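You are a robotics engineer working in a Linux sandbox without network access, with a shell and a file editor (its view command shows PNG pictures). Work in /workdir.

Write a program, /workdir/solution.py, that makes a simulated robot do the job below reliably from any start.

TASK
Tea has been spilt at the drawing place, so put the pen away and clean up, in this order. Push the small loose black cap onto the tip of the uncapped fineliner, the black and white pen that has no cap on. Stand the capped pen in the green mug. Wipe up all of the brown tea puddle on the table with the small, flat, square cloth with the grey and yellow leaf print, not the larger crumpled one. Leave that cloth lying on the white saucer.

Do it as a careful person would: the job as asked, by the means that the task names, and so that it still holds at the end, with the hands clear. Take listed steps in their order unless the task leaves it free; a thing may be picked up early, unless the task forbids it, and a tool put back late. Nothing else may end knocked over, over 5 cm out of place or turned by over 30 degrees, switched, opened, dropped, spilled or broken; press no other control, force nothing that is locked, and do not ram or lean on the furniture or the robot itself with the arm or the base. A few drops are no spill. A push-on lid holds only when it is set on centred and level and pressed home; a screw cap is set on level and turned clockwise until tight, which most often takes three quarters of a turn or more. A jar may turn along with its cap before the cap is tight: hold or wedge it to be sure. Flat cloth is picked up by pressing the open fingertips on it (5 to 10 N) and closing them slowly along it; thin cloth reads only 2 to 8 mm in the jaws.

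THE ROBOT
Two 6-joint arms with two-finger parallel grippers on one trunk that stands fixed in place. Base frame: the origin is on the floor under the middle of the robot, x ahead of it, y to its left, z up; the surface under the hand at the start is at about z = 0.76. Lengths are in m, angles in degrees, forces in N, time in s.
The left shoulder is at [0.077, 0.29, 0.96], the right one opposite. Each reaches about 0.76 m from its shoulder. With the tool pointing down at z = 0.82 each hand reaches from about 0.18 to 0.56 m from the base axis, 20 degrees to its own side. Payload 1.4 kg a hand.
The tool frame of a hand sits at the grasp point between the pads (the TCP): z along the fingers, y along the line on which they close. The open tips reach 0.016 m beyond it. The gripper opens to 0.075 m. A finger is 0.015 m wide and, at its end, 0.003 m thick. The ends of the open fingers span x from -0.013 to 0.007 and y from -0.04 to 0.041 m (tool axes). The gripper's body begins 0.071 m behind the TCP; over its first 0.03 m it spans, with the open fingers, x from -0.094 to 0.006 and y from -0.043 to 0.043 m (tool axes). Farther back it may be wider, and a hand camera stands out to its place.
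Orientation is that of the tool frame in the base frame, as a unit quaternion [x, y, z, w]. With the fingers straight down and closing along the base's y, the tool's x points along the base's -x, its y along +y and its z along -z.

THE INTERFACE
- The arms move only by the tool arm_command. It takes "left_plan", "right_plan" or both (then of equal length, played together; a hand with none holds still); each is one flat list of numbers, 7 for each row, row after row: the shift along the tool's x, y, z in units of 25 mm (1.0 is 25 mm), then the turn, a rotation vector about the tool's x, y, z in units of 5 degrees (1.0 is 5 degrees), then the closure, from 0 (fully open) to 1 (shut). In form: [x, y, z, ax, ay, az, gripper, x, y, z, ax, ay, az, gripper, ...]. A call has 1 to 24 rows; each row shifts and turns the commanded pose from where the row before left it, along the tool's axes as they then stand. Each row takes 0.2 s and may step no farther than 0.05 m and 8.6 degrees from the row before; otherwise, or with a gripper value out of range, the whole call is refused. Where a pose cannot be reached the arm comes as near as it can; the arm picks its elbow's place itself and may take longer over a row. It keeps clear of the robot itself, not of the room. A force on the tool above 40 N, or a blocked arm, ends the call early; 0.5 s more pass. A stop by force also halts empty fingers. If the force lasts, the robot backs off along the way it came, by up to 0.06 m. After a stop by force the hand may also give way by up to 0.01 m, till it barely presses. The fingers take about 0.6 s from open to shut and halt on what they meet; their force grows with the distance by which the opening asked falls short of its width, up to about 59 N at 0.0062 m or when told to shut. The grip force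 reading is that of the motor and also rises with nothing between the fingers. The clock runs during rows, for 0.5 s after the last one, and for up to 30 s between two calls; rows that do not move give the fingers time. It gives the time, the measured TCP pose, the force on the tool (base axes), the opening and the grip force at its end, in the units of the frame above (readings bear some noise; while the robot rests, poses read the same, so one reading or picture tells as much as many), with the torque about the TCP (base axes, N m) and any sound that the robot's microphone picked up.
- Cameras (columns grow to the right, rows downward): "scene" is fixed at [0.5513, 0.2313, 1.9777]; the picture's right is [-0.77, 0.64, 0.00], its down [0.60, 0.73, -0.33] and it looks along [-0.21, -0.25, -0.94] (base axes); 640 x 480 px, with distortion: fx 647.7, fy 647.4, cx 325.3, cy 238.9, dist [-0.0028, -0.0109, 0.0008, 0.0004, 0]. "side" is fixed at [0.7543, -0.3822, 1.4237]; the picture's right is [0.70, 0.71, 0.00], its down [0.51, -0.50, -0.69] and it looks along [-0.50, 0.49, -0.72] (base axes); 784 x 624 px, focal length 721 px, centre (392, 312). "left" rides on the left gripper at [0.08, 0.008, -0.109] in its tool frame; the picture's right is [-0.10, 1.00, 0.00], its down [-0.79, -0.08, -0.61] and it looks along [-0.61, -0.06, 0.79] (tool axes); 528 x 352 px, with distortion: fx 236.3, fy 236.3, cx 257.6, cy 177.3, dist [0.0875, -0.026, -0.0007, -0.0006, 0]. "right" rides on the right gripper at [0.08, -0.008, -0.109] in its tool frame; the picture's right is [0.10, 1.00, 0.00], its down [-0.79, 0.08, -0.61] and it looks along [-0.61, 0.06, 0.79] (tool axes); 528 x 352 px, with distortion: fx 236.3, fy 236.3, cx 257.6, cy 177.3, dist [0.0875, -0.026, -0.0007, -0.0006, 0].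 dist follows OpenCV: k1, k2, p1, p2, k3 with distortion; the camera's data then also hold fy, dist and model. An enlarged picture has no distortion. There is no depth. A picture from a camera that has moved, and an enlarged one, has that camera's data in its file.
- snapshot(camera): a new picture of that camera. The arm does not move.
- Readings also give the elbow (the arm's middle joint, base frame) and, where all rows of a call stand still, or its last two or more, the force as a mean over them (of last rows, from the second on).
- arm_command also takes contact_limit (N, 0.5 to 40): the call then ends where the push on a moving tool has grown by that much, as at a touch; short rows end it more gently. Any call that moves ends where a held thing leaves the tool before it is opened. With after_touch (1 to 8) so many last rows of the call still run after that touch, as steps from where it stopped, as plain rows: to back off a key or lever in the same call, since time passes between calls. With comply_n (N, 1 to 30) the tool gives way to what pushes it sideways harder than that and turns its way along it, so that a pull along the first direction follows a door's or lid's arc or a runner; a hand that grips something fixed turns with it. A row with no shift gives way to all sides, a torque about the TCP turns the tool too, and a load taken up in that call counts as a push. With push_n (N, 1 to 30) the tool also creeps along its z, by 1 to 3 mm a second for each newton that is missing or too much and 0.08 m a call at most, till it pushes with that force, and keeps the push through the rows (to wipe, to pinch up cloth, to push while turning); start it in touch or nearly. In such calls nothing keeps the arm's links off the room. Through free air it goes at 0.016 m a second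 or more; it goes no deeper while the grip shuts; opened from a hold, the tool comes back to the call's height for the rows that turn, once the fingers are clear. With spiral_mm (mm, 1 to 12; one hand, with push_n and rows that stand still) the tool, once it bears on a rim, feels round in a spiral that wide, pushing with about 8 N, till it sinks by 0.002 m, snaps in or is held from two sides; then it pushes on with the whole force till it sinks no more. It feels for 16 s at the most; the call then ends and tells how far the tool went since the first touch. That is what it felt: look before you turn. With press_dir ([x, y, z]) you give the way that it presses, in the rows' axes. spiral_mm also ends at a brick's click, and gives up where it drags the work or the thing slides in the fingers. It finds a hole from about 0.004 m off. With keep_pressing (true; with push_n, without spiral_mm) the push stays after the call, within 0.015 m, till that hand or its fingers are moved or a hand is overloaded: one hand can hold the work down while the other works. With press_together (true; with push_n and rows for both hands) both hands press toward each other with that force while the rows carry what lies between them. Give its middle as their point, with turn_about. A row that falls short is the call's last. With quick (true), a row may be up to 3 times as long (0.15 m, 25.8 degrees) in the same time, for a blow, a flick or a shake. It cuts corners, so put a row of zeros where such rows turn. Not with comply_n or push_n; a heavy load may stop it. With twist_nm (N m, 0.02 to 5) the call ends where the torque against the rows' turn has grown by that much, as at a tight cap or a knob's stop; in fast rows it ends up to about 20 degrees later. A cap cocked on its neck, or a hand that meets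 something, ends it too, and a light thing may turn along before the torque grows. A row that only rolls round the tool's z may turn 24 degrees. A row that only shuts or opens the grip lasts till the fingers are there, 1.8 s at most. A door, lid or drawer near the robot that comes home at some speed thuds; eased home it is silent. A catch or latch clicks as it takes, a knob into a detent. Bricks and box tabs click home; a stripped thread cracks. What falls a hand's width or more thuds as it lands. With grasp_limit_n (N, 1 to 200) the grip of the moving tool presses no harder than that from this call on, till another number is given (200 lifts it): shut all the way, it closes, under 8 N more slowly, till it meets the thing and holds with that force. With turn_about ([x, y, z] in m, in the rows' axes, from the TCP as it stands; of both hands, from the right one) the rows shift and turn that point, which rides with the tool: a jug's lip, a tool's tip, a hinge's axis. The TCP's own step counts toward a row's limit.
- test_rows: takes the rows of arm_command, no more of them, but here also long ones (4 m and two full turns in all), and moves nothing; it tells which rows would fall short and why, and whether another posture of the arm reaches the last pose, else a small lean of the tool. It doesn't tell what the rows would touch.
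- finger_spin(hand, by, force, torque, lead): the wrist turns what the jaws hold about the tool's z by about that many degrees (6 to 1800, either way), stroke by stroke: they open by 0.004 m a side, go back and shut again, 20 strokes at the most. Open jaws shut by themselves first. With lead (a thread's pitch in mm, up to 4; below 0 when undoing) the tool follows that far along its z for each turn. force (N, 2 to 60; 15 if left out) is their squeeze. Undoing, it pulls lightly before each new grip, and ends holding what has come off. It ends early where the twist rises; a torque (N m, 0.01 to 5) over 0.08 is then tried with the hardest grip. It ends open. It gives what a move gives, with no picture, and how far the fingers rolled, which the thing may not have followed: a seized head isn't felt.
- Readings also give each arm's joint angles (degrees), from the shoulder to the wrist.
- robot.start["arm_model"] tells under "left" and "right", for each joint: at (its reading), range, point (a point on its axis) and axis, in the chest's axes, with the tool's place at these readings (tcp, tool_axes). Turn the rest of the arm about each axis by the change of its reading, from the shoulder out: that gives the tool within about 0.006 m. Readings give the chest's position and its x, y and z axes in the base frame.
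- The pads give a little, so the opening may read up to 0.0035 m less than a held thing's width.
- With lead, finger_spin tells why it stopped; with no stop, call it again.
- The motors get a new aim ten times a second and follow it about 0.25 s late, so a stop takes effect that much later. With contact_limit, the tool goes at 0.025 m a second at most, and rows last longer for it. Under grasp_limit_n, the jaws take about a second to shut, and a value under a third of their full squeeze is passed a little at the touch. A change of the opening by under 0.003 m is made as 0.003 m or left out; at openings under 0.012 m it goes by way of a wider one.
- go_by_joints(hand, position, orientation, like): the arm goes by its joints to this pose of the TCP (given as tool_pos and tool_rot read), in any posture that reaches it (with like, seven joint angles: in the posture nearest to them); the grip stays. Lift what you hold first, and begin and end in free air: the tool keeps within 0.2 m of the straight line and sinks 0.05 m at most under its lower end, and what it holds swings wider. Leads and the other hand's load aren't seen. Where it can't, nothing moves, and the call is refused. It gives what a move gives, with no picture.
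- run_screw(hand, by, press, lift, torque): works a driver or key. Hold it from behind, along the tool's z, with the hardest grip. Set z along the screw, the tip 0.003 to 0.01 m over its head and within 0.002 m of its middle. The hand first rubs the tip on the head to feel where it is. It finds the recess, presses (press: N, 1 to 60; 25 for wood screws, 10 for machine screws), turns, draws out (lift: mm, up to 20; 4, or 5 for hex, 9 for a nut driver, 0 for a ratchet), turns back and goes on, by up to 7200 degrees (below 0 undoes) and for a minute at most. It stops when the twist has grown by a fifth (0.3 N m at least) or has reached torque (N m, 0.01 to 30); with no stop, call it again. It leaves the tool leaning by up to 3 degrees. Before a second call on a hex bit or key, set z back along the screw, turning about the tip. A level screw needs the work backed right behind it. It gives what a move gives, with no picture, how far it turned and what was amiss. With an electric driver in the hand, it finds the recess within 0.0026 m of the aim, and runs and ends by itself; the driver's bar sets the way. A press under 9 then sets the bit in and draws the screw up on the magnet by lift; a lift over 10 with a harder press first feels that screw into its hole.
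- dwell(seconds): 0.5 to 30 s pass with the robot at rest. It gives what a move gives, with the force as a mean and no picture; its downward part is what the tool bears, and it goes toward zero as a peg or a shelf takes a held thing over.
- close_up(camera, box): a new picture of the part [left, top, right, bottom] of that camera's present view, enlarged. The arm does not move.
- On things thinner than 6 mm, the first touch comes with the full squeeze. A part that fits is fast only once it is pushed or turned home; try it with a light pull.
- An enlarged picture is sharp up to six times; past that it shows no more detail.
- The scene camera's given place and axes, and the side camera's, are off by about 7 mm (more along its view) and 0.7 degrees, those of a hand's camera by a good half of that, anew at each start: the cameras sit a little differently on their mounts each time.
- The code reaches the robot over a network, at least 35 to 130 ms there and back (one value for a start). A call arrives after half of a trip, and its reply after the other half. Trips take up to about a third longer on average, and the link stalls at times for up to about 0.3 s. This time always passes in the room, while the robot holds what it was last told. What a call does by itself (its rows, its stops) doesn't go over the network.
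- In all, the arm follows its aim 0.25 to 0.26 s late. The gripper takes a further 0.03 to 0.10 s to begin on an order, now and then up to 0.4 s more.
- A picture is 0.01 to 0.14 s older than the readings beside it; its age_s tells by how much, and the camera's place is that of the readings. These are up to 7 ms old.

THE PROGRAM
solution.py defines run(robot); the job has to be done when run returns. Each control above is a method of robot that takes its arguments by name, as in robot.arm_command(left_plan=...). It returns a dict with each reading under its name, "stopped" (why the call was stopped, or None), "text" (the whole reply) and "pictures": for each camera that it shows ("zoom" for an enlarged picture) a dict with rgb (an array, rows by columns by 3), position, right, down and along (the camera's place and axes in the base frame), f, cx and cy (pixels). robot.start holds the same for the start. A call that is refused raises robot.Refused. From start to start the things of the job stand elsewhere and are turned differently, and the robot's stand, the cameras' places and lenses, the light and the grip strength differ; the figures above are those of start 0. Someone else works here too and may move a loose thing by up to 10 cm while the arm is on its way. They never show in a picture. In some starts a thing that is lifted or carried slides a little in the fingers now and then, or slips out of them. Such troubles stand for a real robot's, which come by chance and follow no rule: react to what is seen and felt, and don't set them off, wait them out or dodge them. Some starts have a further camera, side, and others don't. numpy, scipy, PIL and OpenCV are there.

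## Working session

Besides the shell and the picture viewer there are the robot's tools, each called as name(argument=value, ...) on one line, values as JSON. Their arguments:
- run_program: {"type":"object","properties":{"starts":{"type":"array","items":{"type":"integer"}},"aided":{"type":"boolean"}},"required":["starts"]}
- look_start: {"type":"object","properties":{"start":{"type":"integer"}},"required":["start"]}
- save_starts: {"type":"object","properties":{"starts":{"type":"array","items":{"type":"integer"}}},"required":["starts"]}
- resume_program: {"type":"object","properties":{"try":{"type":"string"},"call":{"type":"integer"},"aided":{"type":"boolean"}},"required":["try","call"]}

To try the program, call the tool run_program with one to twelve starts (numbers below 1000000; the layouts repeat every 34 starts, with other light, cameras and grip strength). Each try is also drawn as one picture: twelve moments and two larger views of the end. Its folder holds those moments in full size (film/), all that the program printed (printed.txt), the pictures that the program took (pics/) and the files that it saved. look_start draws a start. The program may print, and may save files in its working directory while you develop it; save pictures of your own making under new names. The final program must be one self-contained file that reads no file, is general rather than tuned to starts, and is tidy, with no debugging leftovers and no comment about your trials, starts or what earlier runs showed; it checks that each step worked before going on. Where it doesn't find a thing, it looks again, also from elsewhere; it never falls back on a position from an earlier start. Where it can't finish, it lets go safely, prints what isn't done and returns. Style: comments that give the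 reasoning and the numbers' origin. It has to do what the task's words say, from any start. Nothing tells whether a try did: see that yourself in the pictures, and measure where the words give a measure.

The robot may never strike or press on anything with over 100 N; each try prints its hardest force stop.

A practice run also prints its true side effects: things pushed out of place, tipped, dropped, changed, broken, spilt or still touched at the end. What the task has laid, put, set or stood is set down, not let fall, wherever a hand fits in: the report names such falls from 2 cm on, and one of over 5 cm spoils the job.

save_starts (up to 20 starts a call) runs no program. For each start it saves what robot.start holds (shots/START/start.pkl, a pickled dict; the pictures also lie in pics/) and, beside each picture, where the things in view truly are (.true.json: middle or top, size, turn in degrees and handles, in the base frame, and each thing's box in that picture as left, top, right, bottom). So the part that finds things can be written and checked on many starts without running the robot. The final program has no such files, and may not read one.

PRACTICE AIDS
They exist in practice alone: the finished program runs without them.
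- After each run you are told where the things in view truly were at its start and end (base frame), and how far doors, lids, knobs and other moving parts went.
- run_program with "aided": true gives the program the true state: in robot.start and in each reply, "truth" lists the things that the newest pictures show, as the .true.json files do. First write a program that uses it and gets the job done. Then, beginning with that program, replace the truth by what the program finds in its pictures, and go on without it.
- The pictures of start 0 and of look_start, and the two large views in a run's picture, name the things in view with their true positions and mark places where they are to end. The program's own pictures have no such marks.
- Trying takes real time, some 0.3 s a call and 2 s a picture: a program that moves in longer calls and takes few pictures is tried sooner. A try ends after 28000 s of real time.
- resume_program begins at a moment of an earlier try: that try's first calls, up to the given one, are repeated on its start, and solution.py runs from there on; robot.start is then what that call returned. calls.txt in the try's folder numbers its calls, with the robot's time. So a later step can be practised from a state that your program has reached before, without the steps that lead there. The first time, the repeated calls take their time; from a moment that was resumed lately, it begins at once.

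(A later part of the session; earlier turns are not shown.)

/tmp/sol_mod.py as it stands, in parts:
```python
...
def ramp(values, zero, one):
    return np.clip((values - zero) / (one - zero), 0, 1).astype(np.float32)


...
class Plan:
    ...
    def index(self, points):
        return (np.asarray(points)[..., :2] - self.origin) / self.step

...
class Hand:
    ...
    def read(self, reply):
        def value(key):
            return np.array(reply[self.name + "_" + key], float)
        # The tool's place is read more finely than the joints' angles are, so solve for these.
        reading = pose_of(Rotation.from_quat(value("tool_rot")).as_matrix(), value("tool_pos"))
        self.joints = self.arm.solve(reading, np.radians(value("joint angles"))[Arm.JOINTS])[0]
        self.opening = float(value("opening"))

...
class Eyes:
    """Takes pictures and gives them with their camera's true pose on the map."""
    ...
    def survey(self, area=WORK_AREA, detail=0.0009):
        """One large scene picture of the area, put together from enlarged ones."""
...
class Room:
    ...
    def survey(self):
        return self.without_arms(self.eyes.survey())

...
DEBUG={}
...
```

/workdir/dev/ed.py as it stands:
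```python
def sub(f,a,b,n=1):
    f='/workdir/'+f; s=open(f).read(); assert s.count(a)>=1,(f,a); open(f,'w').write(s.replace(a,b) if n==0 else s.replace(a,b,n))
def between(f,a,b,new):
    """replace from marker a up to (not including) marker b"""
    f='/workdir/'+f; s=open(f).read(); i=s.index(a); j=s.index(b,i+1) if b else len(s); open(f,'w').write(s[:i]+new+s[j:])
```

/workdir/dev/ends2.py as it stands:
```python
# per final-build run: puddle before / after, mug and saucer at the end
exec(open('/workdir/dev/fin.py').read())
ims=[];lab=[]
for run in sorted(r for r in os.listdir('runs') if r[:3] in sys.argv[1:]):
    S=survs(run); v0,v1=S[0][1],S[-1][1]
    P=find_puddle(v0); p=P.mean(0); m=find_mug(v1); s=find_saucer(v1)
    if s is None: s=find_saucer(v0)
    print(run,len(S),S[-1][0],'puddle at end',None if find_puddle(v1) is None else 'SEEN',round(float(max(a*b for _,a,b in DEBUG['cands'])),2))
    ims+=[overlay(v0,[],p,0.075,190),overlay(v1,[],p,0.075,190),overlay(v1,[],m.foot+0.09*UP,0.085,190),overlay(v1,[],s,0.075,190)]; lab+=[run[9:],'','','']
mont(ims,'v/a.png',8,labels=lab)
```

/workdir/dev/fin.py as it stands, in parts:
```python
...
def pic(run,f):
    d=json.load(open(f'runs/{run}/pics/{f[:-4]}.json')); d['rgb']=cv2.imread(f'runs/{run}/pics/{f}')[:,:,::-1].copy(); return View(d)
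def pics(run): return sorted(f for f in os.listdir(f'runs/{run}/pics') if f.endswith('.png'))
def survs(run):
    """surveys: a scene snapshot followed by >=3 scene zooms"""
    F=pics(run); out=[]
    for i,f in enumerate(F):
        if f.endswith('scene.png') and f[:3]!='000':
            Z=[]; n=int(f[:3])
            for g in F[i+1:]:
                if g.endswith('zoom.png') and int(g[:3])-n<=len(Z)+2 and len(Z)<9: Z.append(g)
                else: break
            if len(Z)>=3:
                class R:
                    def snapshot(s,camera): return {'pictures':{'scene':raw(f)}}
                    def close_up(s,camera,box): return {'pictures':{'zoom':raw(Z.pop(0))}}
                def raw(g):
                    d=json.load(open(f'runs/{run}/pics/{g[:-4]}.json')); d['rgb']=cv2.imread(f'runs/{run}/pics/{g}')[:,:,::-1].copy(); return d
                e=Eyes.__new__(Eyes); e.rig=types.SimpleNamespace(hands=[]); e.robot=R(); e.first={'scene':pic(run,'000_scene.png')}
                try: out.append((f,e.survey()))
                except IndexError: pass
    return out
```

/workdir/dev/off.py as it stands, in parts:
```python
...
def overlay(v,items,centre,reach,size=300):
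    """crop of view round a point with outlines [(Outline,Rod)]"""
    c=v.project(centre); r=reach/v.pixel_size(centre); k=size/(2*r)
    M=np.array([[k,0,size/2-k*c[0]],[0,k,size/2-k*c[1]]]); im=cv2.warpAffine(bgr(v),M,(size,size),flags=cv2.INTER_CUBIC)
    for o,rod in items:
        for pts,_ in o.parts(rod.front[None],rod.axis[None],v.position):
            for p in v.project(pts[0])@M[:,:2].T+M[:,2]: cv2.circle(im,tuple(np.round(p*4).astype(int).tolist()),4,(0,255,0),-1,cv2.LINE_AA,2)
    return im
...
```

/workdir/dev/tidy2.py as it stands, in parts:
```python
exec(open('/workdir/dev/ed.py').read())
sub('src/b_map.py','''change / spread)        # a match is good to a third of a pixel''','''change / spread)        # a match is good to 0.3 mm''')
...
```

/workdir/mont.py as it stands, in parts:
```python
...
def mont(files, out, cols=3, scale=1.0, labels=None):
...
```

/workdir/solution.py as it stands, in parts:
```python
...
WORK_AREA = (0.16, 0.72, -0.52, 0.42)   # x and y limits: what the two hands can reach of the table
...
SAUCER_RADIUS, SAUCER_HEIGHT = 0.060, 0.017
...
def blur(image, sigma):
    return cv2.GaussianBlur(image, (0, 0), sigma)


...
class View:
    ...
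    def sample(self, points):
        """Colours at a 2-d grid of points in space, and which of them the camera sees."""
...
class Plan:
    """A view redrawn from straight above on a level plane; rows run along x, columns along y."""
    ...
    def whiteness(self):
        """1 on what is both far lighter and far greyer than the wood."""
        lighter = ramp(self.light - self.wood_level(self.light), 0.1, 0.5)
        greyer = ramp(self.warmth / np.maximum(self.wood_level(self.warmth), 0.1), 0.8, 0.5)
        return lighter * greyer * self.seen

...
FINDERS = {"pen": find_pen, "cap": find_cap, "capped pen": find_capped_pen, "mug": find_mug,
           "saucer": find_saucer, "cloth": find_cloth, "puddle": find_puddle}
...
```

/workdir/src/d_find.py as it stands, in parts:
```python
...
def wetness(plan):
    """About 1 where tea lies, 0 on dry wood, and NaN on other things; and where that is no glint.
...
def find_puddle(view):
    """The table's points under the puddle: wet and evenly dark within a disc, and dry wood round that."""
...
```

View /workdir/runs/030_start285329/film.png

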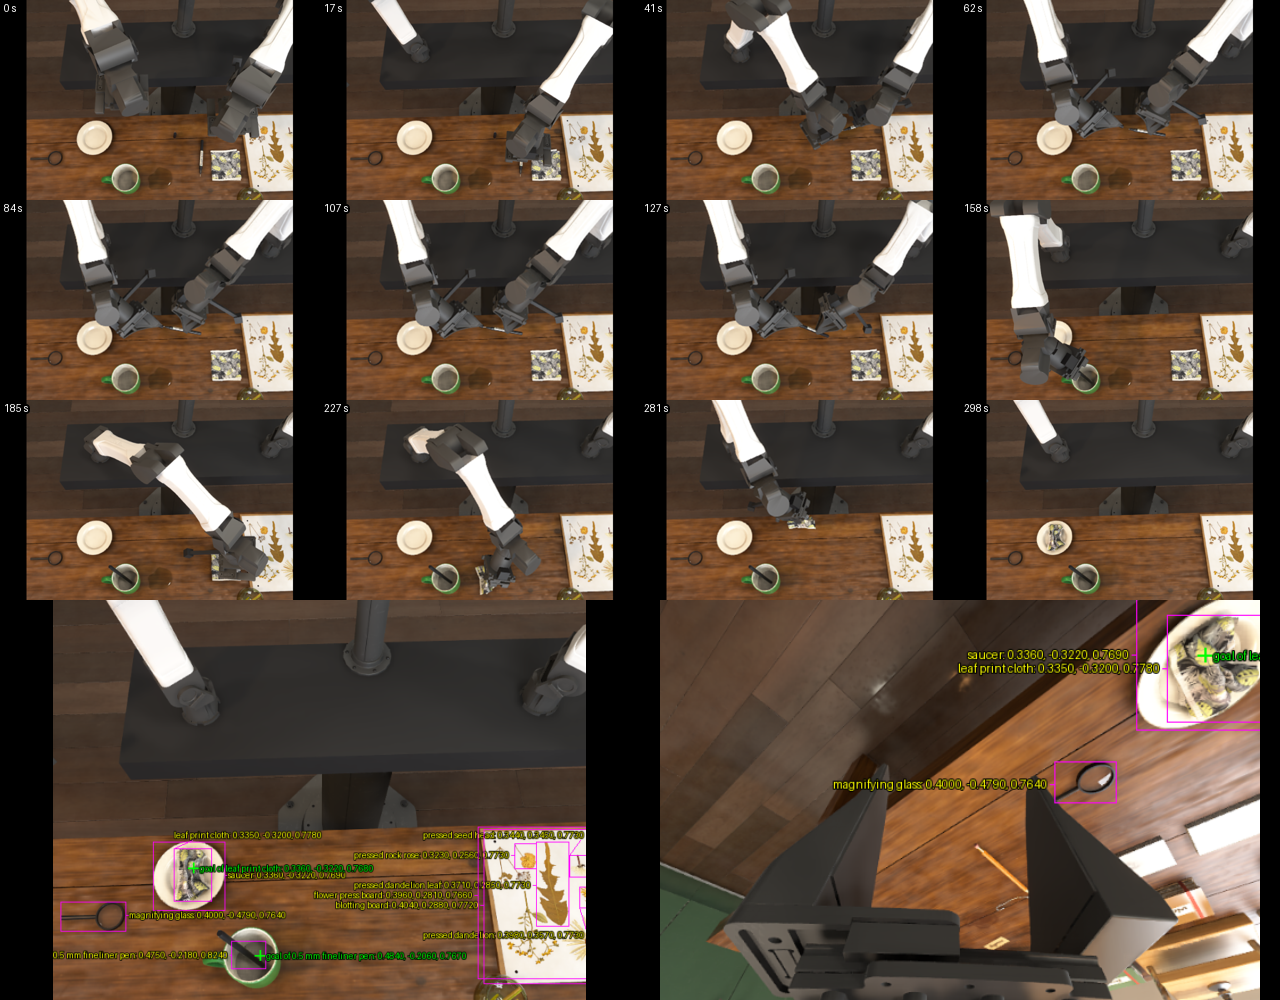

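```bash
cd /workdir && python3 - <<'EOF'
exec(open('/workdir/dev/ed.py').read())
sub('dev/ends2.py',"P=find_puddle(v0); p=P.mean(0);","P=next(P for P in (find_puddle(v) for _,v in S) if P is not None); p=P.mean(0);")
EOF
cat > dev/t50.py <<'EOF'
exec(open('/workdir/dev/fin.py').read())
run=sys.argv[1]; S=survs(run); ims=[]
for f,v in S:
    P=find_puddle(v); print(f,None if P is None else P.mean(0).round(3),[(np.round(a,3).tolist(),round(float(b),2),round(float(c),2)) for a,b,c in DEBUG['cands']])
    sc,plan=DEBUG['puddles']; tea,matt=wetness(plan)
    c=np.array([0.48,-0.1,0.76]) if len(sys.argv)<3 else np.array([float(sys.argv[2]),float(sys.argv[3]),0.76])
    i=np.round(plan.index(c)).astype(int); r=int(0.11/plan.step)
    cut=lambda a:cv2.resize(np.clip(a[max(i[0]-r,0):i[0]+r,max(i[1]-r,0):i[1]+r].astype(np.float32)*255,0,255).astype(np.uint8),(260,260))
    g=lambda a:cv2.cvtColor(cut(a),cv2.COLOR_GRAY2BGR)
    ims+=[overlay(v,[],c,0.11,260),g(np.nan_to_num(tea,nan=0.3)),g(matt),g(sc)]
mont(ims,'v/b.png',4)
EOF
python3 dev/t50.py 030_start285329 & python3 dev/ends2.py 030 2>&1 | tail -12; wait; grep -n "def wetness" -A40 src/d_find.py
```

```text
211_scene.png None [([0.323, -0.018], 0.35, 0.33), ([0.469, -0.156], 0.3, 0.22), ([0.323, 0.053], 0.18, 0.21)]
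030_start114098 2 181_scene.png puddle at end None 0.16
030_start124189 2 174_scene.png puddle at end None 0.06
030_start247567 2 164_scene.png puddle at end None 0.18
030_start256961 2 173_scene.png puddle at end None 0.2
030_start262366 3 173_scene.png puddle at end None 0.16
Traceback (most recent call last):
  File "/workdir/dev/ends2.py", line 6, in <module>
    P=next(P for P in (find_puddle(v) for _,v in S) if P is not None); p=P.mean(0); m=find_mug(v1); s=find_saucer(v1)
StopIteration
180:def wetness(plan):
181-    """About 1 where tea lies, 0 on dry wood, and NaN on other things; and where that is no glint.
182-
183-    The wood shows through tea darker, and more olive than in a shadow; or a lamp glints on it.
184-    """
185-    def excess(channel):
186-        return channel - plan.wood_level(channel, 0.06)
187-    matt = plan.wood & (excess(plan.light) < 0.3) & (excess(plan.redness) > -0.4 * plan.redness)
188-    white = plan.whiteness() > 0.4
189-    for patch in blobs(morph(white, cv2.MORPH_CLOSE, 5), 300):      # too large or too coloured for a glint?
190-        if patch.sum() > 4500 or np.median(plan.warmth[patch]) > 0.35 * np.median(plan.warmth[matt]):
191-            white &= ~patch
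192-    tea = np.clip(excess(plan.yellowness - 1.8 * plan.redness - 0.25 * plan.light) / 0.2, -1, 1)
193-    glint = np.where(morph(white, cv2.MORPH_DILATE, 9) & plan.seen, 1, np.nan)
194-    return np.where(matt, tea, glint).astype(np.float32), matt
195-
196-
197-def steepest_edge(image, place):
198-    """The smooth closed line round a pixel across which the image falls most: that fall, and its inside."""
199-    angles, radii = np.radians(np.arange(0, 360, 3)), np.arange(12, 64)
200-    pixels = np.array(place)[:, None, None] + np.array([np.cos(angles), np.sin(angles)])[..., None] * radii
201-    rays = map_coordinates(image, pixels, order=1)
202-    falls = rays[:, :-4] - rays[:, 4:]
203-    bends = 0.02 * np.subtract.outer(radii[2:-2], radii[2:-2]) ** 2
204-    total, came_from = 0.0 * falls[0], []
205-    for fall in np.vstack([falls, falls]):      # go round twice and keep the middle, whose ends meet
206-        came_from.append(np.argmax(total - bends, axis=1))
207-        total = np.max(total - bends, axis=1) + fall
208-    edge = [np.argmax(total)]
209-    for choice in came_from[:0:-1]:
210-        edge.insert(0, choice[edge[0]])
211-    turns = np.arange(len(angles)) + len(angles) // 2
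212-    turns, edge = turns % len(angles), np.array(edge)[turns]
213-    outline = np.round(pixels[::-1, turns, edge + 2].T).astype(np.int32)
214-    return np.median(falls[turns, edge]), cv2.fillPoly(np.zeros(image.shape, np.uint8), [outline], 1) > 0
215-
216-
217-def find_puddle(view):
218-    """The table's points under the puddle: wet and evenly dark within a disc, and dry wood round that."""
219-    plan = Plan(view, WORK_AREA)
220-    tea, matt = wetness(plan)
```

View /workdir/v/a.png

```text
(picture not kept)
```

View /workdir/v/b.png

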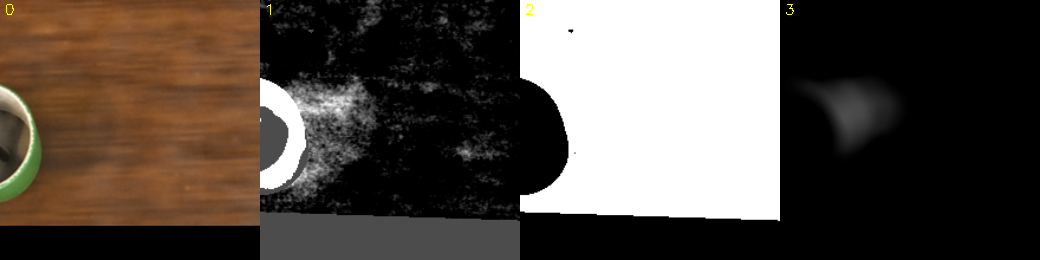

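```bash
cd /workdir && ls runs/030_start285329/pics/*.png | xargs -n1 basename | tr '\n' ' '; echo; head -30 runs/030_start285329/calls.txt | cut -c1-150; grep -n "scene" runs/030_start285329/calls.txt | cut -c1-110 | awk 'NR<80' | grep snapshot
```

```text
000_left.png 000_right.png 000_scene.png 000_side.png 004_scene.png 005_zoom.png 006_zoom.png 009_left.png 010_scene.png 012_left.png 022_right.png 023_scene.png 025_right.png 038_right.png 039_scene.png 041_left.png 043_zoom.png 044_zoom.png 048_zoom.png 049_zoom.png 053_zoom.png 054_zoom.png 062_zoom.png 063_zoom.png 065_zoom.png 066_zoom.png 070_zoom.png 071_zoom.png 073_zoom.png 074_zoom.png 077_zoom.png 078_zoom.png 080_zoom.png 081_zoom.png 094_zoom.png 095_zoom.png 101_zoom.png 102_zoom.png 109_zoom.png 110_zoom.png 114_zoom.png 115_zoom.png 117_zoom.png 118_zoom.png 135_right.png 136_scene.png 142_right.png 143_scene.png 149_zoom.png 153_right.png 154_scene.png 161_right.png 162_scene.png 170_zoom.png 173_right.png 174_scene.png 185_zoom.png 187_right.png 188_scene.png 200_zoom.png 202_right.png 203_scene.png 205_right.png 206_scene.png 211_scene.png 212_zoom.png 213_zoom.png 214_zoom.png 
1 3.6 s arm_command
2 6.2 s arm_command
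3 6.3 s snapshot
4 6.5 s close_up
5 6.6 s close_up
6 15.5 s arm_command
7 15.6 s snapshot
8 16.6 s snapshot
9 18.0 s arm_command
10 18.1 s snapshot
11 20.5 s arm_command
12 22.3 s arm_command
13 23.3 s arm_command
14 24.3 s arm_command
15 25.9 s arm_command
16 29.9 s arm_command
17 34.8 s arm_command
18 34.9 s snapshot
19 35.8 s snapshot
20 37.1 s arm_command
21 37.2 s snapshot
22 39.3 s arm_command
23 41.1 s arm_command
24 42.1 s arm_command
25 43.3 s arm_command
26 44.6 s arm_command
27 45.6 s arm_command
28 47.3 s arm_command
29 53.2 s arm_command
30 54.2 s arm_command
```

```bash
cd /workdir && sed -i 's/if len(Z)>=3:/if len(Z)>=2 and (len(Z)>=3 or int(Z[0][:3])==n+1):/' dev/fin.py && python3 dev/ends2.py 030 2>&1 | tail -12
```

```text
030_start114098 2 181_scene.png puddle at end None 0.16
030_start124189 2 174_scene.png puddle at end None 0.06
030_start247567 2 164_scene.png puddle at end None 0.18
030_start256961 2 173_scene.png puddle at end None 0.2
030_start262366 3 173_scene.png puddle at end None 0.16
030_start285329 2 211_scene.png puddle at end None 0.12
030_start521574 2 167_scene.png puddle at end None 0.12
030_start658007 2 161_scene.png puddle at end None 0.15
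030_start697267 2 169_scene.png puddle at end None 0.19
030_start810775 2 165_scene.png puddle at end None 0.16
030_start818650 2 163_scene.png puddle at end None 0.14
030_start975844 2 165_scene.png puddle at end None 0.11
```

View /workdir/v/a.png

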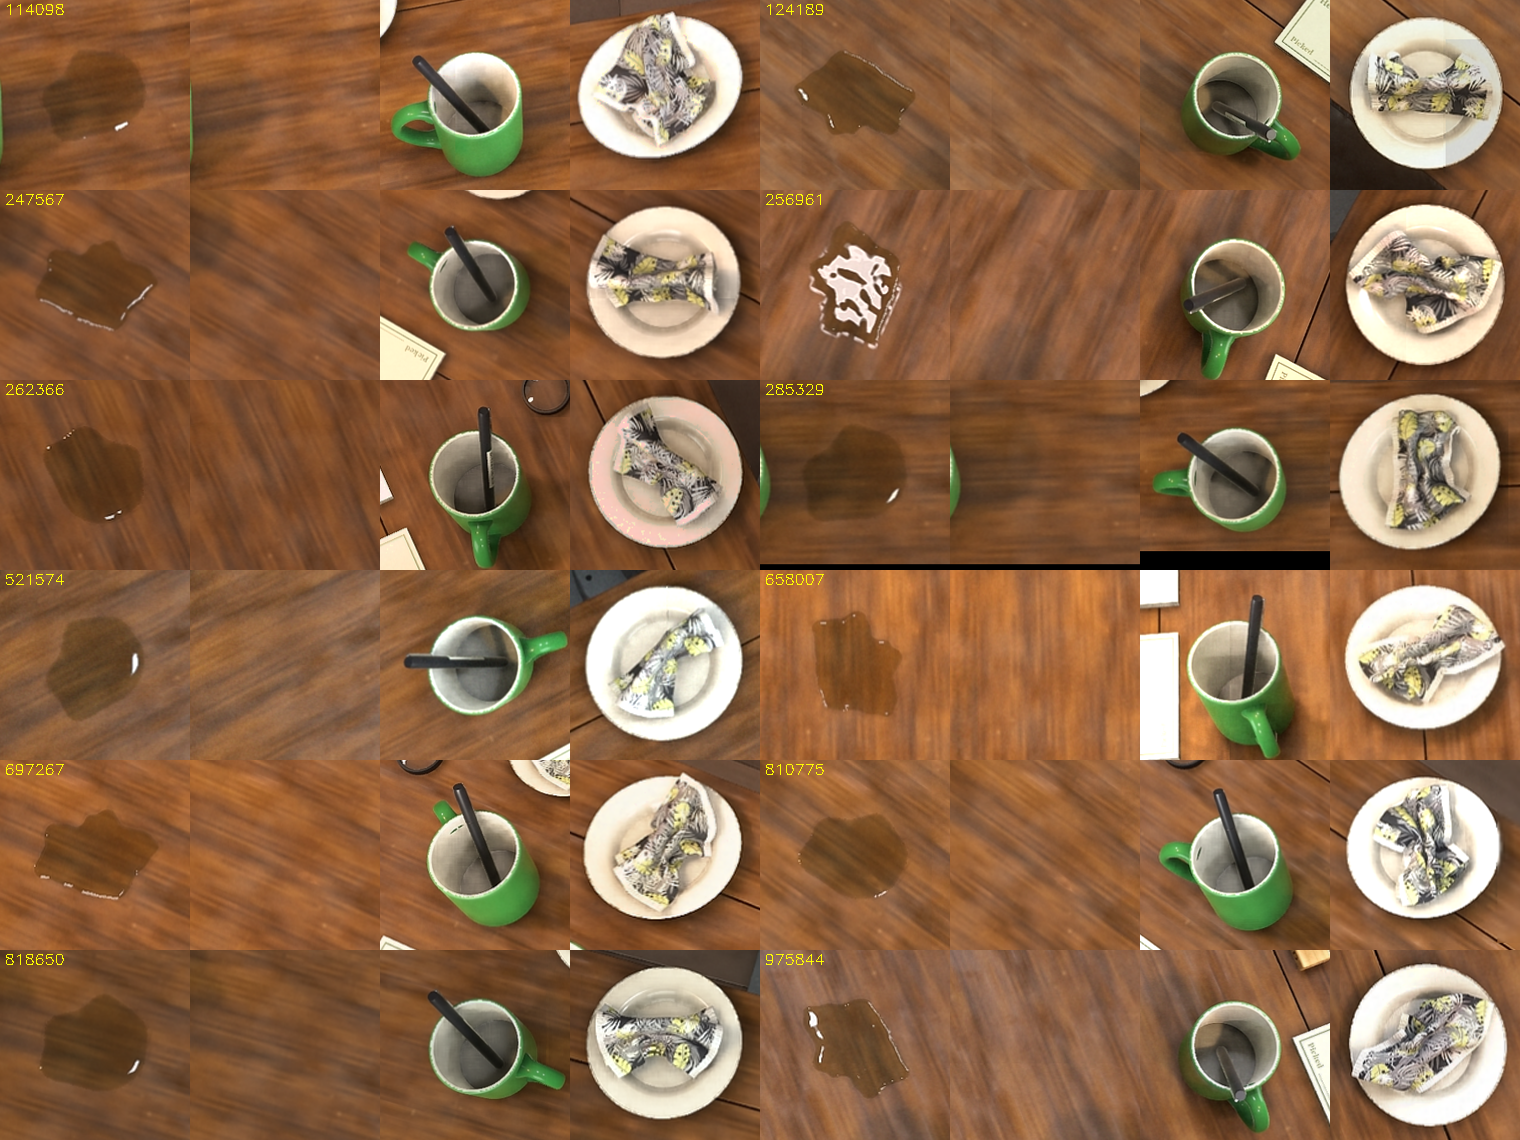

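```bash
cd /workdir && ls runs/030_start262366/pics/*.png | xargs -n1 basename | tr '\n' ' '; echo; cat > dev/t51.py <<'EOF'
exec(open('/workdir/dev/fin.py').read())
run=sys.argv[1]; S=survs(run)
for f,v in S:
    print(f,{k:(fn(v) is not None) for k,fn in FINDERS.items()}, {k:(round(float(x),2) if np.isscalar(x) else '') for k,x in DEBUG.items() if k in('mug','saucer','cloth','pen','cap')})
EOF
python3 dev/t51.py 030_start262366; sed -n '/^class Job/,$p' solution.py | head -330
```

```text
000_left.png 000_right.png 000_scene.png 000_side.png 004_scene.png 005_zoom.png 006_zoom.png 007_zoom.png 008_zoom.png 009_zoom.png 012_left.png 013_scene.png 016_left.png 027_right.png 028_scene.png 031_right.png 044_right.png 045_scene.png 047_left.png 050_zoom.png 051_zoom.png 060_zoom.png 061_zoom.png 069_zoom.png 070_zoom.png 076_zoom.png 077_zoom.png 081_zoom.png 082_zoom.png 098_right.png 099_scene.png 103_right.png 104_scene.png 110_zoom.png 111_scene.png 112_zoom.png 113_zoom.png 114_zoom.png 115_zoom.png 116_zoom.png 119_left.png 120_scene.png 123_left.png 124_scene.png 133_zoom.png 135_left.png 136_scene.png 147_zoom.png 149_left.png 150_scene.png 162_zoom.png 164_left.png 165_scene.png 167_left.png 168_scene.png 173_scene.png 174_zoom.png 175_zoom.png 176_zoom.png 177_zoom.png 178_zoom.png 179_zoom.png 
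004_scene.png {'pen': True, 'cap': True, 'capped pen': False, 'mug': True, 'saucer': False, 'cloth': True, 'puddle': True} {'pen': 0.89, 'mug': 0.72, 'saucer': 0.31}
111_scene.png {'pen': False, 'cap': False, 'capped pen': False, 'mug': True, 'saucer': True, 'cloth': True, 'puddle': True} {'pen': 0.48, 'mug': 0.53, 'saucer': 0.8}
173_scene.png {'pen': False, 'cap': False, 'capped pen': False, 'mug': True, 'saucer': True, 'cloth': True, 'puddle': False} {'pen': 0.42, 'mug': 0.53, 'saucer': 0.82}
class Job(Worker):
    """The steps of the job.  Each can be begun again after Trouble, from whatever state that left."""

    def __init__(self, robot):
        super().__init__(robot)
        self.wet_view = None            # the puddle before it was first touched

    def cap_pen(self):
        def pen_serves(hand):       # it points away from the hand's camera, and well clear of the fingers
            pen = hand.load
            return hand.name == "left" and pen.axis[0] < 0 and 0.065 < pen.front @ pen.axis < 0.095

        def cap_serves(hand):       # its mouth is in view of the hand's camera
            cap = hand.load
            return hand.name == "right" and cap.axis[0] > -0.5 and cap.front @ cap.axis > 0.02

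        left, right = self.rig.hands
        while (left.holds, right.holds) != ("pen", "cap") or not (pen_serves(left) and cap_serves(right)):
            self.fetch("pen", pen_serves, left.bearing(MIDDLE))
            self.fetch("cap", cap_serves, right.bearing(MIDDLE) + np.pi)
        pen_pose, cap_pose, mark = self.room.meeting(left, right)
        if mark < Room.ENOUGH:
            self.set_down(right)
            raise Trouble("the hands find no room to meet")
        if Body(left, left.joints).gap_to(Body.at(right, cap_pose)) < 0.03:
            self.travel(left, self.room.aside(left, on_table(cap_pose[:3, 3])))
        self.travel(right, cap_pose)
        right.go(cap_pose, within=0.002)
        self.check_places(right)
        self.travel(left, shifted(pen_pose, 0.02 * UP))
        self.eyes.look(left)
        left.go(pen_pose, 0.015)
        capping = Capping(self)
        try:
            capping.join()
        except Trouble:
            if left.holds and right.holds:
                capping.part()
                if len(self.room.met) % 2 == 0:     # another place has not helped, so change the grip
                    self.set_down(right)
            raise
        pen = left.rod.reversed()
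        right.holds = "capped pen"
        right.feel(Rod(pen.front, pen.axis, CAPPED_LENGTH))
        left.release(0.035)
        left.withdraw(-0.045 * left.pose[:3, 2])

    def pen_stands(self):
        """Whether the pen shows in the mug.  If it does not at first, the mug may have been moved."""
        for _ in range(2):
            foot = self.find("mug").foot
            self.uncover(foot)
            if pen_in_mug(self.room.close(foot + MUG_HEIGHT * UP, 0.07), foot):
                return True
            self.room.doubted.add("mug")
        return False

    def stand_pen(self):
        if not self.holder_of("capped pen") and self.pen_stands():
            return
        self.find("mug")
        hand = self.fetch("capped pen", lambda hand: self.room.into_mug(hand)[2] > Room.ENOUGH)
        self.set_down(self.rig.other(hand))
        over, inside, _ = self.room.into_mug(hand)
        self.travel(hand, over)
        self.check_places(hand)
        hand.go(over, 0.02, within=0.002)
        hand.go(inside, 0.012)
        self.check_places(hand)
        self.room.stood_pen = level(heading_of(-hand.rod.axis))
        hand.release(0.04)
        hand.withdraw(-0.05 * hand.pose[:3, 2])
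        if not self.pen_stands():
            raise Trouble("the pen is not seen in the mug")

    def plan_pinch(self, hand):
        """Best done square to the cloth's edges, which gives the shortest bundle."""
        points = self.places["cloth"]
        edge = np.radians(cv2.minAreaRect(points[:, :2].astype(np.float32))[2])
        spot = on_table(middle_of(points))
        headings = hand.bearing(spot) + np.array([-1.2, 1.2])
        return self.room.axes_for(hand, spot, headings, but="saucer", opening=FULL_OPENING,
                                  liked=lambda heading: 0.85 + 0.15 * np.cos(4 * (heading - edge)))

    def plan_wipe(self, hand, points):
        middle = middle_of(points)
        rim = points[np.argmax(points @ circle(np.zeros(3), 1.0, 8).T, axis=0)]
        spots = middle + 0.8 * (rim - middle) + 0.005 * UP      # the bundle reaches past the fingertips
        headings = hand.bearing(middle) + np.array([-1.5, 1.5])
        return self.room.axes_for(hand, spots, headings, rolls=(-20, 20), opening=0.007, loaded=False)

    def plan_laying(self, hand):
        spot = self.places["saucer"] + SAUCER_HEIGHT * UP
        headings = hand.bearing(spot) + np.array([-1.5, 1.5])
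        return self.room.axes_for(hand, spot, headings, but="saucer", opening=0.05)

    def pinch(self, hand):
        """Press the open fingertips on the cloth and draw them together slowly."""
        axes, _ = self.plan_pinch(hand)
        spot = on_table(middle_of(self.places["cloth"]))
        self.travel(hand, placed(axes, FINGERTIP, spot + HOVER * UP))
        self.check_places(hand)
        hand.go(placed(axes, FINGERTIP, spot + 0.025 * UP), 0.02, within=0.0015)
        self.check_places(hand)
        hand.go(placed(axes, FINGERTIP, spot + 0.003 * UP), 0.008)
        del self.places["cloth"]
        resting = hand.command
        pressing = resting + hand.arm.give(hand.joints, FINGERTIP, -7 * UP)     # the task says 5 to 10 N
        self.rig.play({hand: np.linspace(resting, pressing, 6)[1:]})
        hand.fingers(0.0, 15, grasp_limit_n=200)
        self.rig.play({hand: np.linspace(pressing, resting, 5)[1:]})
        if hand.opening < EMPTY:
            raise Trouble("the fingers did not gather the cloth")
        hand.holds, hand.load = "cloth", CLOTH_BUNDLE
        hand.withdraw(0.075 * UP)

    def take_cloth(self, *plans):
        """The hand with the cloth, which can carry out the first plan and, if it may be, the others."""
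        for _ in range(3):
            hand = self.holder_of("cloth")
            if hand and plans[0](hand)[1] > Room.ENOUGH:
                return hand
            for hand in self.rig.hands:     # a hand that cannot use the cloth passes it on over the table
                self.set_down(hand)
            self.find("cloth")
            marks = {hand: [plan(hand)[1] for plan in (self.plan_pinch, *plans)] for hand in self.rig.hands}
            hand = max(marks, key=lambda hand: (*np.greater(marks[hand], Room.ENOUGH), min(marks[hand])))
            if marks[hand][0] < Room.ENOUGH:
                break
            self.pinch(hand)
        raise Trouble("the cloth cannot be brought to where it is needed")

    def rub(self, hand, points, slant):
        """Sweep the cloth over the points in strokes 12 mm apart, pressing lightly.  Gives its track."""
        axes, _ = self.plan_wipe(hand, points)
        across = level(heading_of(axes[:, 1]) + slant)      # sideways the leaning fingers do not dig in
        ahead = np.cross(across, UP)
        depths, corners = points @ ahead, []
        for k, line in enumerate(np.linspace(depths.max(), depths.min(), 2 + int(np.ptp(depths) / 0.012))):
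            near = points[np.abs(depths - line) < 0.012] @ across
            if len(near):
                ends = (near.min() - 0.005, near.max() + 0.005)[::(-1) ** k]        # to and fro
                corners += [on_table(line * ahead + end * across, 0.005) for end in ends]
        spots = np.vstack([np.linspace(a, b, 2 + int(np.linalg.norm(b - a) / 0.01))[1:]
                           for a, b in zip(corners, corners[1:])])

        # Draw the spots that lie too near the mug, or too far off, toward the one that is easiest.
        def ease(spots):
            bodies = (Body.at(hand, placed(axes, FINGERTIP, spots + height * UP), loaded=False)
                      for height in (0, HOVER))
            return np.min([self.room.marks(body)[0] for body in bodies], axis=(0, 1))
        easiest = spots[np.argmax(ease(spots))]
        if ease(easiest) < Room.ENOUGH:
            raise Trouble("some tea lies out of reach")
        drawn = spots + np.linspace(0, 1, 21)[:, None, None] * (easiest - spots)
        spots = drawn[np.argmax(ease(drawn) > Room.ENOUGH, axis=0), np.arange(len(spots))]
        self.travel(hand, placed(axes, FINGERTIP, spots[0] + HOVER * UP))
        self.check_places(hand)
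        hand.go(placed(axes, FINGERTIP, spots[0]), 0.012)
        postures = hand.joints_for(placed(axes, FINGERTIP, spots))
        going = np.gradient(spots, axis=0)
        # 4 N down, and 3 N along the way against the cloth's friction; eased in and out over two rows.
        forces = -4 * UP + 3 * going / np.maximum(np.linalg.norm(going, axis=1, keepdims=True), 0.004)
        count = np.arange(len(spots))
        forces *= np.minimum(np.minimum(count + 1, count[::-1]) / 2, 1)[:, None]
        self.rig.play({hand: hand.led(postures) + hand.arm.give(postures, FINGERTIP, forces)})
        hand.withdraw(HOVER * UP)
        return spots

    def wipe_tea(self):
        self.find("saucer")
        puddle = self.find("puddle")
        middle = middle_of(puddle)
        hand = self.take_cloth(lambda hand: self.plan_wipe(hand, middle + 0.3 * (puddle - middle)),
                               lambda hand: self.plan_wipe(hand, puddle), self.plan_laying)
        aside = self.room.aside(hand, middle)

        def look():
            self.travel(hand, aside)
            return self.room.close(middle, 0.10)

        def near(points, others, reach):
            return cKDTree(np.reshape(others, (-1, 3))[:, :2]).query(points[:, :2])[0] < reach

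        if not self.wet_view:
            self.wet_view = look()
            self.spot("puddle", self.wet_view)          # it has had time to spread
            puddle = self.places["puddle"]
        self.rub(hand, puddle, 0.0)
        wet, dry = tea_left(self.wet_view, look(), puddle), []
        wider = middle + 1.3 * (puddle - middle)        # the first pass pushes some tea past the edges
        for count, slant in enumerate(np.radians([35, -35, 0, 35, -35])):
            track = self.rub(hand, wet if count else np.vstack([wet, wider]), slant)
            before, wet = wet, tea_left(self.wet_view, look(), puddle)
            if len(wet) < 0.05 * len(puddle):           # a speck that rubbing does not change is in the wood
                dry += list(wet[near(wet, before, 0.003) & near(wet, track, 0.012)])
            wet = wet[~near(wet, dry, 0.003)]
            if len(wet) < 10:                           # square millimetres: less than one drop
                return
        raise Trouble("some tea is left")

    def cloth_lies(self):
        """Whether the cloth lies on the saucer, well within its rim."""
        saucer = self.find("saucer")
        off = np.linalg.norm(middle_of(self.find("cloth"))[:2] - saucer[:2])
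        return off < 0.6 * SAUCER_RADIUS

    def leave_cloth(self):
        if not self.holder_of("cloth") and self.cloth_lies():
            return
        saucer = self.find("saucer")
        hand = self.take_cloth(self.plan_laying)
        self.lay_cloth(hand, saucer + 0.006 * UP, self.plan_laying(hand)[0])
        if not self.cloth_lies():
            raise Trouble("the cloth does not lie on the saucer")

    def let_go(self):
        for hand in sorted(self.rig.hands, key=lambda hand: bool(hand.holds)):
            self.set_down(hand)

    def attempt(self, name, step, times):
        """Whether the step got done.  Before each try, things that were moved are looked for."""
        for _ in range(times):
            try:
                for thing in sorted(self.room.doubted & {"mug", "saucer"}):
                    self.find(thing)
                step()
                return True
            except Exception as trouble:        # whatever it was, the hands must still end up safe
                print(f"While {name}, {trouble}.")
        return False


def run(robot):
    job = Job(robot)
    steps = {"capping the pen": job.cap_pen, "standing the pen in the mug": job.stand_pen,
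             "wiping up the tea": job.wipe_tea, "leaving the cloth on the saucer": job.leave_cloth}
    undone = list(steps)
    if job.attempt("looking round", job.look_round, 3):
        for name, step in steps.items():
            ready = step != job.stand_pen or "capping the pen" not in undone
            if ready and job.attempt(name, step, 6):
                undone.remove(name)
        job.attempt("letting go", job.let_go, 3)
        if not undone and not job.attempt("checking that the pen still stands", job.stand_pen, 3):
            undone.append("standing the pen in the mug")
            job.attempt("letting go", job.let_go, 3)
    print("Not done:", ", ".join(undone) or "nothing")
```

```bash
cd /workdir && cat > dev/t52.py <<'EOF'
exec(open('/workdir/dev/fin.py').read())
run=sys.argv[1]; S=survs(run); c=np.array([float(sys.argv[2]),float(sys.argv[3]),0.77]); ims=[]
for f,v in S:
    plan = Plan(v, WORK_AREA, SAUCER_HEIGHT, 0.0015); w=plan.whiteness()
    i=np.round(plan.index(c)).astype(int); r=int(0.12/plan.step)
    cut=lambda a:cv2.resize(np.clip(a[max(i[0]-r,0):i[0]+r,max(i[1]-r,0):i[1]+r].astype(np.float32)*255,0,255).astype(np.uint8),(260,260))
    ims+=[overlay(v,[],c,0.12,260),cv2.cvtColor(cut(w),cv2.COLOR_GRAY2BGR),overlay(pic(run,f),[],c,0.12,260)]
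mont(ims,'v/b.png',6)
EOF
python3 dev/t52.py 030_start262366 0.321 -0.115; grep -n "def whiteness" -B32 -A8 solution.py; grep -n "def survey" -A36 solution.py
```

```text
246-        self.seen &= stretch < 0.006    # a pixel that covers more than 6 mm shows nothing of use
247-        red, green, blue = np.log(self.rgb + 8).transpose(2, 0, 1)
248-        self.light = np.log(self.rgb.mean(axis=2) + 8)
249-        self.warmth, self.redness, self.yellowness = red - blue, red - green, green - blue
250-        # Even under a lamp's sheen the wood has 15 % more red than blue, and 5 % more red than green.
251-        brown = (self.warmth > 0.14) & (self.redness > 0.05) & (self.rgb.mean(axis=2) < 215)
252-        self.wood = morph(morph(brown, cv2.MORPH_CLOSE, 5), cv2.MORPH_ERODE, 5) & self.seen
253-        if self.wood.any():             # in warm light white things pass for brown, but far less so
254-            pale = self.redness < 0.4 * np.percentile(self.redness[self.wood], 70)
255-            self.wood &= ~morph(morph(pale, cv2.MORPH_OPEN, 3), cv2.MORPH_DILATE, 5)
256-
257-    def xy(self, row, column):
258-        return self.origin + np.array([row, column], float) * self.step
259-
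260-    def index(self, points):
261-        return (np.asarray(points)[..., :2] - self.origin) / self.step
262-
263-    def wood_level(self, channel, spread=0.02):
264-        """What the channel reads on the bare wood round each pixel."""
265-        if not self.wood.any():
266-            return np.full(channel.shape, channel.mean(), np.float32)
267-        small = [cv2.resize(a, None, fx=0.25, fy=0.25, interpolation=cv2.INTER_AREA)
268-                 for a in (channel * self.wood, self.wood.astype(np.float32))]
269-        total, weight = (blur(a, spread / self.step / 4) for a in small)
270-        local = (total + 0.01 * np.median(channel[self.wood])) / (weight + 0.01)
271-        return cv2.resize(local.astype(np.float32), channel.shape[::-1])
272-
273-    def dullness(self):
274-        """1 on black, grey and white things; shadows and knots keep more of the wood's brown."""
275-        brown = brownness(self.rgb)
276-        return ramp(brown / np.maximum(self.wood_level(brown), 1), 0.65, 0.35) * self.seen
277-
278:    def whiteness(self):
279-        """1 on what is both far lighter and far greyer than the wood."""
280-        lighter = ramp(self.light - self.wood_level(self.light), 0.1, 0.5)
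281-        greyer = ramp(self.warmth / np.maximum(self.wood_level(self.warmth), 0.1), 0.8, 0.5)
282-        return lighter * greyer * self.seen
283-
284-    def grain(self):
285-        """The wood's pattern at 1 to 6 mm, of even contrast whatever the light and the glare."""
286-        # The sheen is white, so taking most of the blue off the red takes the sheen away.
1170:    def survey(self, area=WORK_AREA, detail=0.0009):
1171-        """One large scene picture of the area, put together from enlarged ones."""
1172-        whole = self.whole("scene")
1173-        corners = [on_table((x, y), z) for x in area[:2] for y in area[2:] for z in (0.0, MUG_HEIGHT)]
1174-        times = np.clip(whole.pixel_size(np.mean(corners, axis=0)) / detail, 1.05, 6)
1175-        pixels = whole.project(corners)
1176-        low, high = np.maximum(pixels.min(axis=0), 0), np.minimum(pixels.max(axis=0), whole.size)
1177-        outline = cv2.convexHull(pixels.astype(np.float32))
1178-        large = copy.copy(whole)
1179-        large.dist, large.focal, large.centre = np.zeros(5), whole.focal * times, (whole.centre - low) * times
1180-        columns, rows = np.meshgrid(*(np.arange(n) for n in ((high - low) * times).astype(int)))
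1181-        rays = np.dstack([(np.dstack([columns, rows]) - large.centre) / large.focal, np.ones(rows.shape)])
1182-        points = apply(whole.pose, rays)
1183-        coarse, _ = whole.sample(points)
1184-        large.rgb = coarse.copy()
1185-        tile = whole.size / times
1186-        counts = np.ceil((high - low) / (tile - 4)).astype(int)
1187-        for place in itertools.product(*map(range, counts)):
1188-            middle = low + (np.array(place) + 0.5) * (high - low) / counts
1189-            if cv2.pointPolygonTest(outline, tuple(middle), True) > -0.2 * tile[1]:
1190-                fine, seen = self.enlarged("scene", middle, times).sample(points)
1191-                gain = np.median((coarse[seen] + 1) / (fine[seen] + 1), axis=0)     # exposure varies
1192-                large.rgb[seen] = np.maximum(fine * gain, coarse * (fine > 250))[seen]     # keep whites white
1193-        return large
1194-
1195-    def draw_map(self, view):
1196-        self.map = TableMap(view)
1197-        for hand, joints in self.first_postures.items():
1198-            self.learn(hand, joints, copy.copy(self.first[hand.name]))
1199-
1200-    def learn(self, hand, joints, view):
1201-        """From its camera's view in that posture, the hand learns where it truly was."""
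1202-        view.hidden = own_gripper(view)
1203-        view.located = self.map.locate(view)
1204-        if view.located:
1205-            hand.misreading.learn(joints, view.pose @ np.linalg.inv(hand.mount))
1206-
--
1358:    def survey(self):
1359-        return self.without_arms(self.eyes.survey())
1360-
1361-    def close(self, point, reach):
1362-        return self.without_arms(self.eyes.close("scene", point, reach))
1363-
1364-    def marks(self, body, but=None, other=None):
1365-        """Marks for reach and for the gaps to table, robot and things; and two for the gaps to clutter.
1366-
1367-        A gap of 25 mm is enough: a hand on its way is off by about a centimetre, and sways.
1368-        """
1369-        other = other or Body(self.rig.other(body.hand), self.rig.other(body.hand).joints)
1370-        outside = np.maximum(np.abs(body.centres - SHOULDER_PLATE[0]) - SHOULDER_PLATE[1], 0)
1371-        to_plate = (np.linalg.norm(outside, axis=-1) - body.radii).min(axis=-1)
1372-        gaps = [body.heights[..., body.rest].min(axis=-1), to_plate, body.gap_to(other)]
1373-        gaps += [body.gap_to_post(*post) for name, *post in self.posts() if name != but]
1374-        bare = self.eyes.map.bare_under(body.centres)
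1375-        low = np.maximum(bare - body.radii, body.heights - self.CLUTTER)[..., body.rest]
1376-        tall = np.maximum(bare, self.far - body.centres[..., 0]) - body.radii
1377-        return [body.leeway, np.min(gaps, axis=0) / 0.025], [1 + low / 0.06, 0.7 + tall / 0.08]
1378-
1379-    def free_under(self, points):
1380-        """How far the table is bare and dry all round the spots under these points."""
1381-        free = self.eyes.map.bare_under(points)
1382-        for name, place in self.places.items():
1383-            radius = 0.02 if name == "cap" else 0.055       # all others are about 11 cm across
1384-            free = np.minimum(free, np.linalg.norm((points - middle_of(place))[..., :2], axis=-1) - radius)
1385-        return np.maximum(free, 0)
1386-
1387-    def over_bare_wood(self, hand, poses):
1388-        """A mark for what lies under the load, should it slip out."""
1389-        ends = hand.load.at(np.array([0, 0.5, 1]) * hand.load.length)
1390-        return self.free_under(apply(poses[..., None, :, :], ends)).mean(axis=-1) / 0.06
1391-
1392-    def travel(self, hand, target, but=None):
1393-        """Go to the target by a way that is clear, short and low: a bulge on the straight way in joints."""
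1394-        goal = hand.joints_for(target)
```

View /workdir/v/b.png

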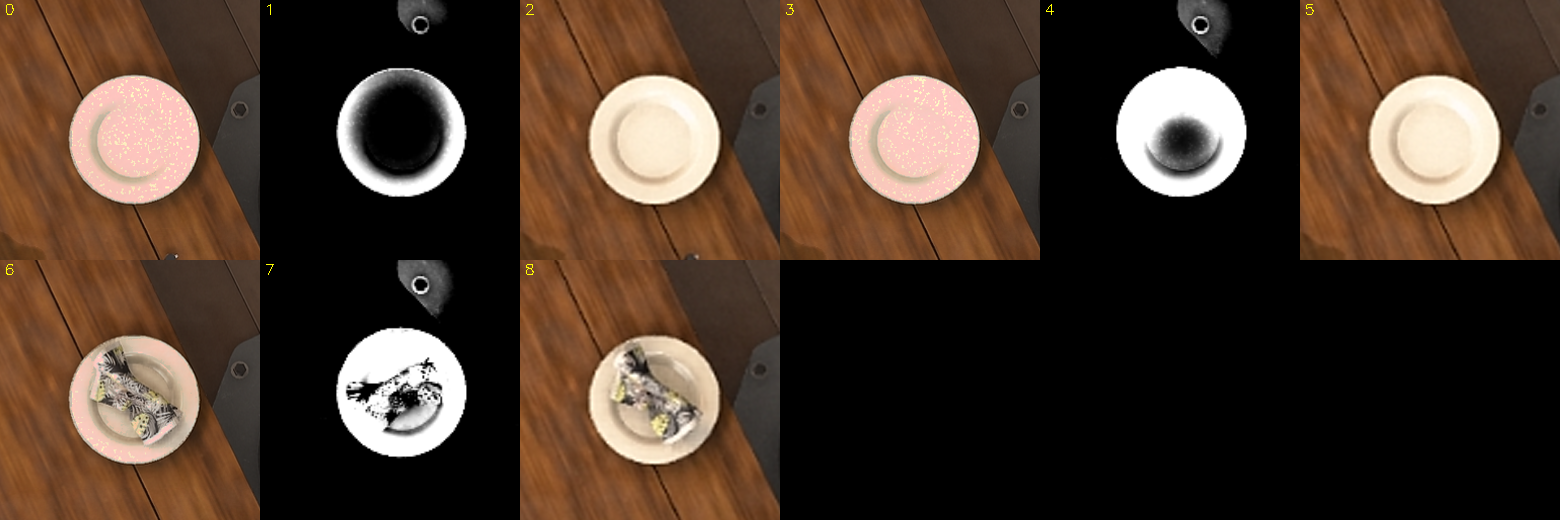

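```bash
cd /workdir && cat > dev/t53.py <<'EOF'
exec(open('/workdir/dev/fin.py').read())
run='030_start262366'; c=np.array([[0.321+0.05,-0.115,0.772],[0.321,-0.115,0.765],[0.42,-0.10,0.76]])
for f in pics(run)[4:10]:
    v=pic(run,f); v.rgb=cv2.blur(np.asarray(v.rgb,np.float32),(5,5)); col,seen=v.sample(c); print(f,[(k.round().astype(int).tolist() if s else None) for k,s in zip(col,seen)])
EOF
python3 dev/t53.py; grep -n "def ramp" -A4 solution.py; grep -n "keep whites white" src/*.py
```

```text
166:def ramp(values, zero, one):
167-    return np.clip((values - zero) / (one - zero), 0, 1).astype(np.float32)
168-
169-
170-def blobs(mask, least):
src/g_eyes.py:106:                large.rgb[seen] = np.maximum(fine * gain, coarse * (fine > 250))[seen]     # keep whites whiteTraceback (most recent call last):
  File "/workdir/dev/t53.py", line 4, in <module>
    v=pic(run,f); v.rgb=cv2.blur(np.asarray(v.rgb,np.float32),(5,5)); col,seen=v.sample(c); print(f,[(k.round().astype(int).tolist() if s else None) for k,s in zip(col,seen)])
                                                                               ~~~~~~~~^^^
  File "/tmp/sol_mod.py", line 227, in sample
    colours = cv2.remap(self.rgb.astype(np.float32), pixels, None, cv2.INTER_LINEAR,
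                        borderMode=cv2.BORDER_REPLICATE)
cv2.error: OpenCV(4.12.0) /io/opencv/modules/imgproc/src/imgwarp.cpp:1821: error: (-215:Assertion failed) ((map1.type() == CV_32FC2 || map1.type() == CV_16SC2) && map2.empty()) || (map1.type() == CV_32FC1 && map2.type() == CV_32FC1) in function 'remap'
```

```bash
cd /workdir && sed -i 's/col,seen=v.sample(c); /col,seen=v.sample(c[None]); col,seen=col[0],seen[0]; /' dev/t53.py && python3 dev/t53.py
```

```text
004_scene.png [[249, 227, 199], [254, 239, 214], [123, 77, 46]]
005_zoom.png [None, None, None]
006_zoom.png [[254, 241, 218], None, [143, 89, 53]]
007_zoom.png [None, None, None]
008_zoom.png [[254, 249, 236], [254, 248, 243], [158, 100, 60]]
009_zoom.png [None, None, None]
```

```bash
cd /workdir && cp /tmp/sol_mod.py /tmp/sol_old.py && python3 - <<'EOF'
exec(open('/workdir/dev/ed.py').read())
sub('src/g_eyes.py','''                large.rgb[seen] = np.maximum(fine * gain, coarse * (fine > 250))[seen]     # keep whites white
''','''                lost = ramp(fine, 210, 250) * np.maximum(coarse - fine * gain, 0)   # and flattens the whites
                large.rgb[seen] = (fine * gain + lost)[seen]
''')
EOF
cat > dev/t54.py <<'EOF'
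exec(open('/workdir/dev/fin.py').read())
part=int(sys.argv[1]); old={}; exec(compile(open('/tmp/sol_old.py').read(),'old','exec'),old)
import inspect
new_survey=Eyes.survey
old_src=open('/tmp/sol_old.py').read(); i=old_src.index('    def survey(self, area=WORK_AREA'); j=old_src.index('    def draw_map')
exec('class O:\n'+old_src[i:j]); old_survey=O.survey
def where(x):
    if x is None: return None
    for a in('foot','front'):
        if hasattr(x,a): return np.asarray(getattr(x,a))
    return np.reshape(x,(-1,3)).mean(0)
def judge(v,names):
    r={}
    for k in names:
        DEBUG.pop(k,None); x=FINDERS[k](v); s=DEBUG.get(k)
        if k=='puddle': s=max(a*b for _,a,b in DEBUG['cands'])
        r[k]=(where(x),float(s) if np.isscalar(s) else None)
    return r
out=[]
runs=sorted(r for r in os.listdir('runs') if r[:3] in('023','025','026','027','028','029','030'))
for run in runs[part::2]:
    res=[]
    for fn in(old_survey,new_survey):
        Eyes.survey=fn; S=survs(run)
        res.append((judge(S[0][1],('pen','cap','mug','saucer','cloth','puddle')),judge(S[-1][1],('mug','saucer','cloth','puddle'))))
    out.append((run,res)); pickle.dump(out,open(f'/tmp/cmp{part}.pkl','wb'))
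EOF
nproc; (OMP_NUM_THREADS=1 python3 dev/t54.py 0 & sleep 3; OMP_NUM_THREADS=1 python3 dev/t54.py 1; wait) 2>&1 | tail -5
```

```text
2
```

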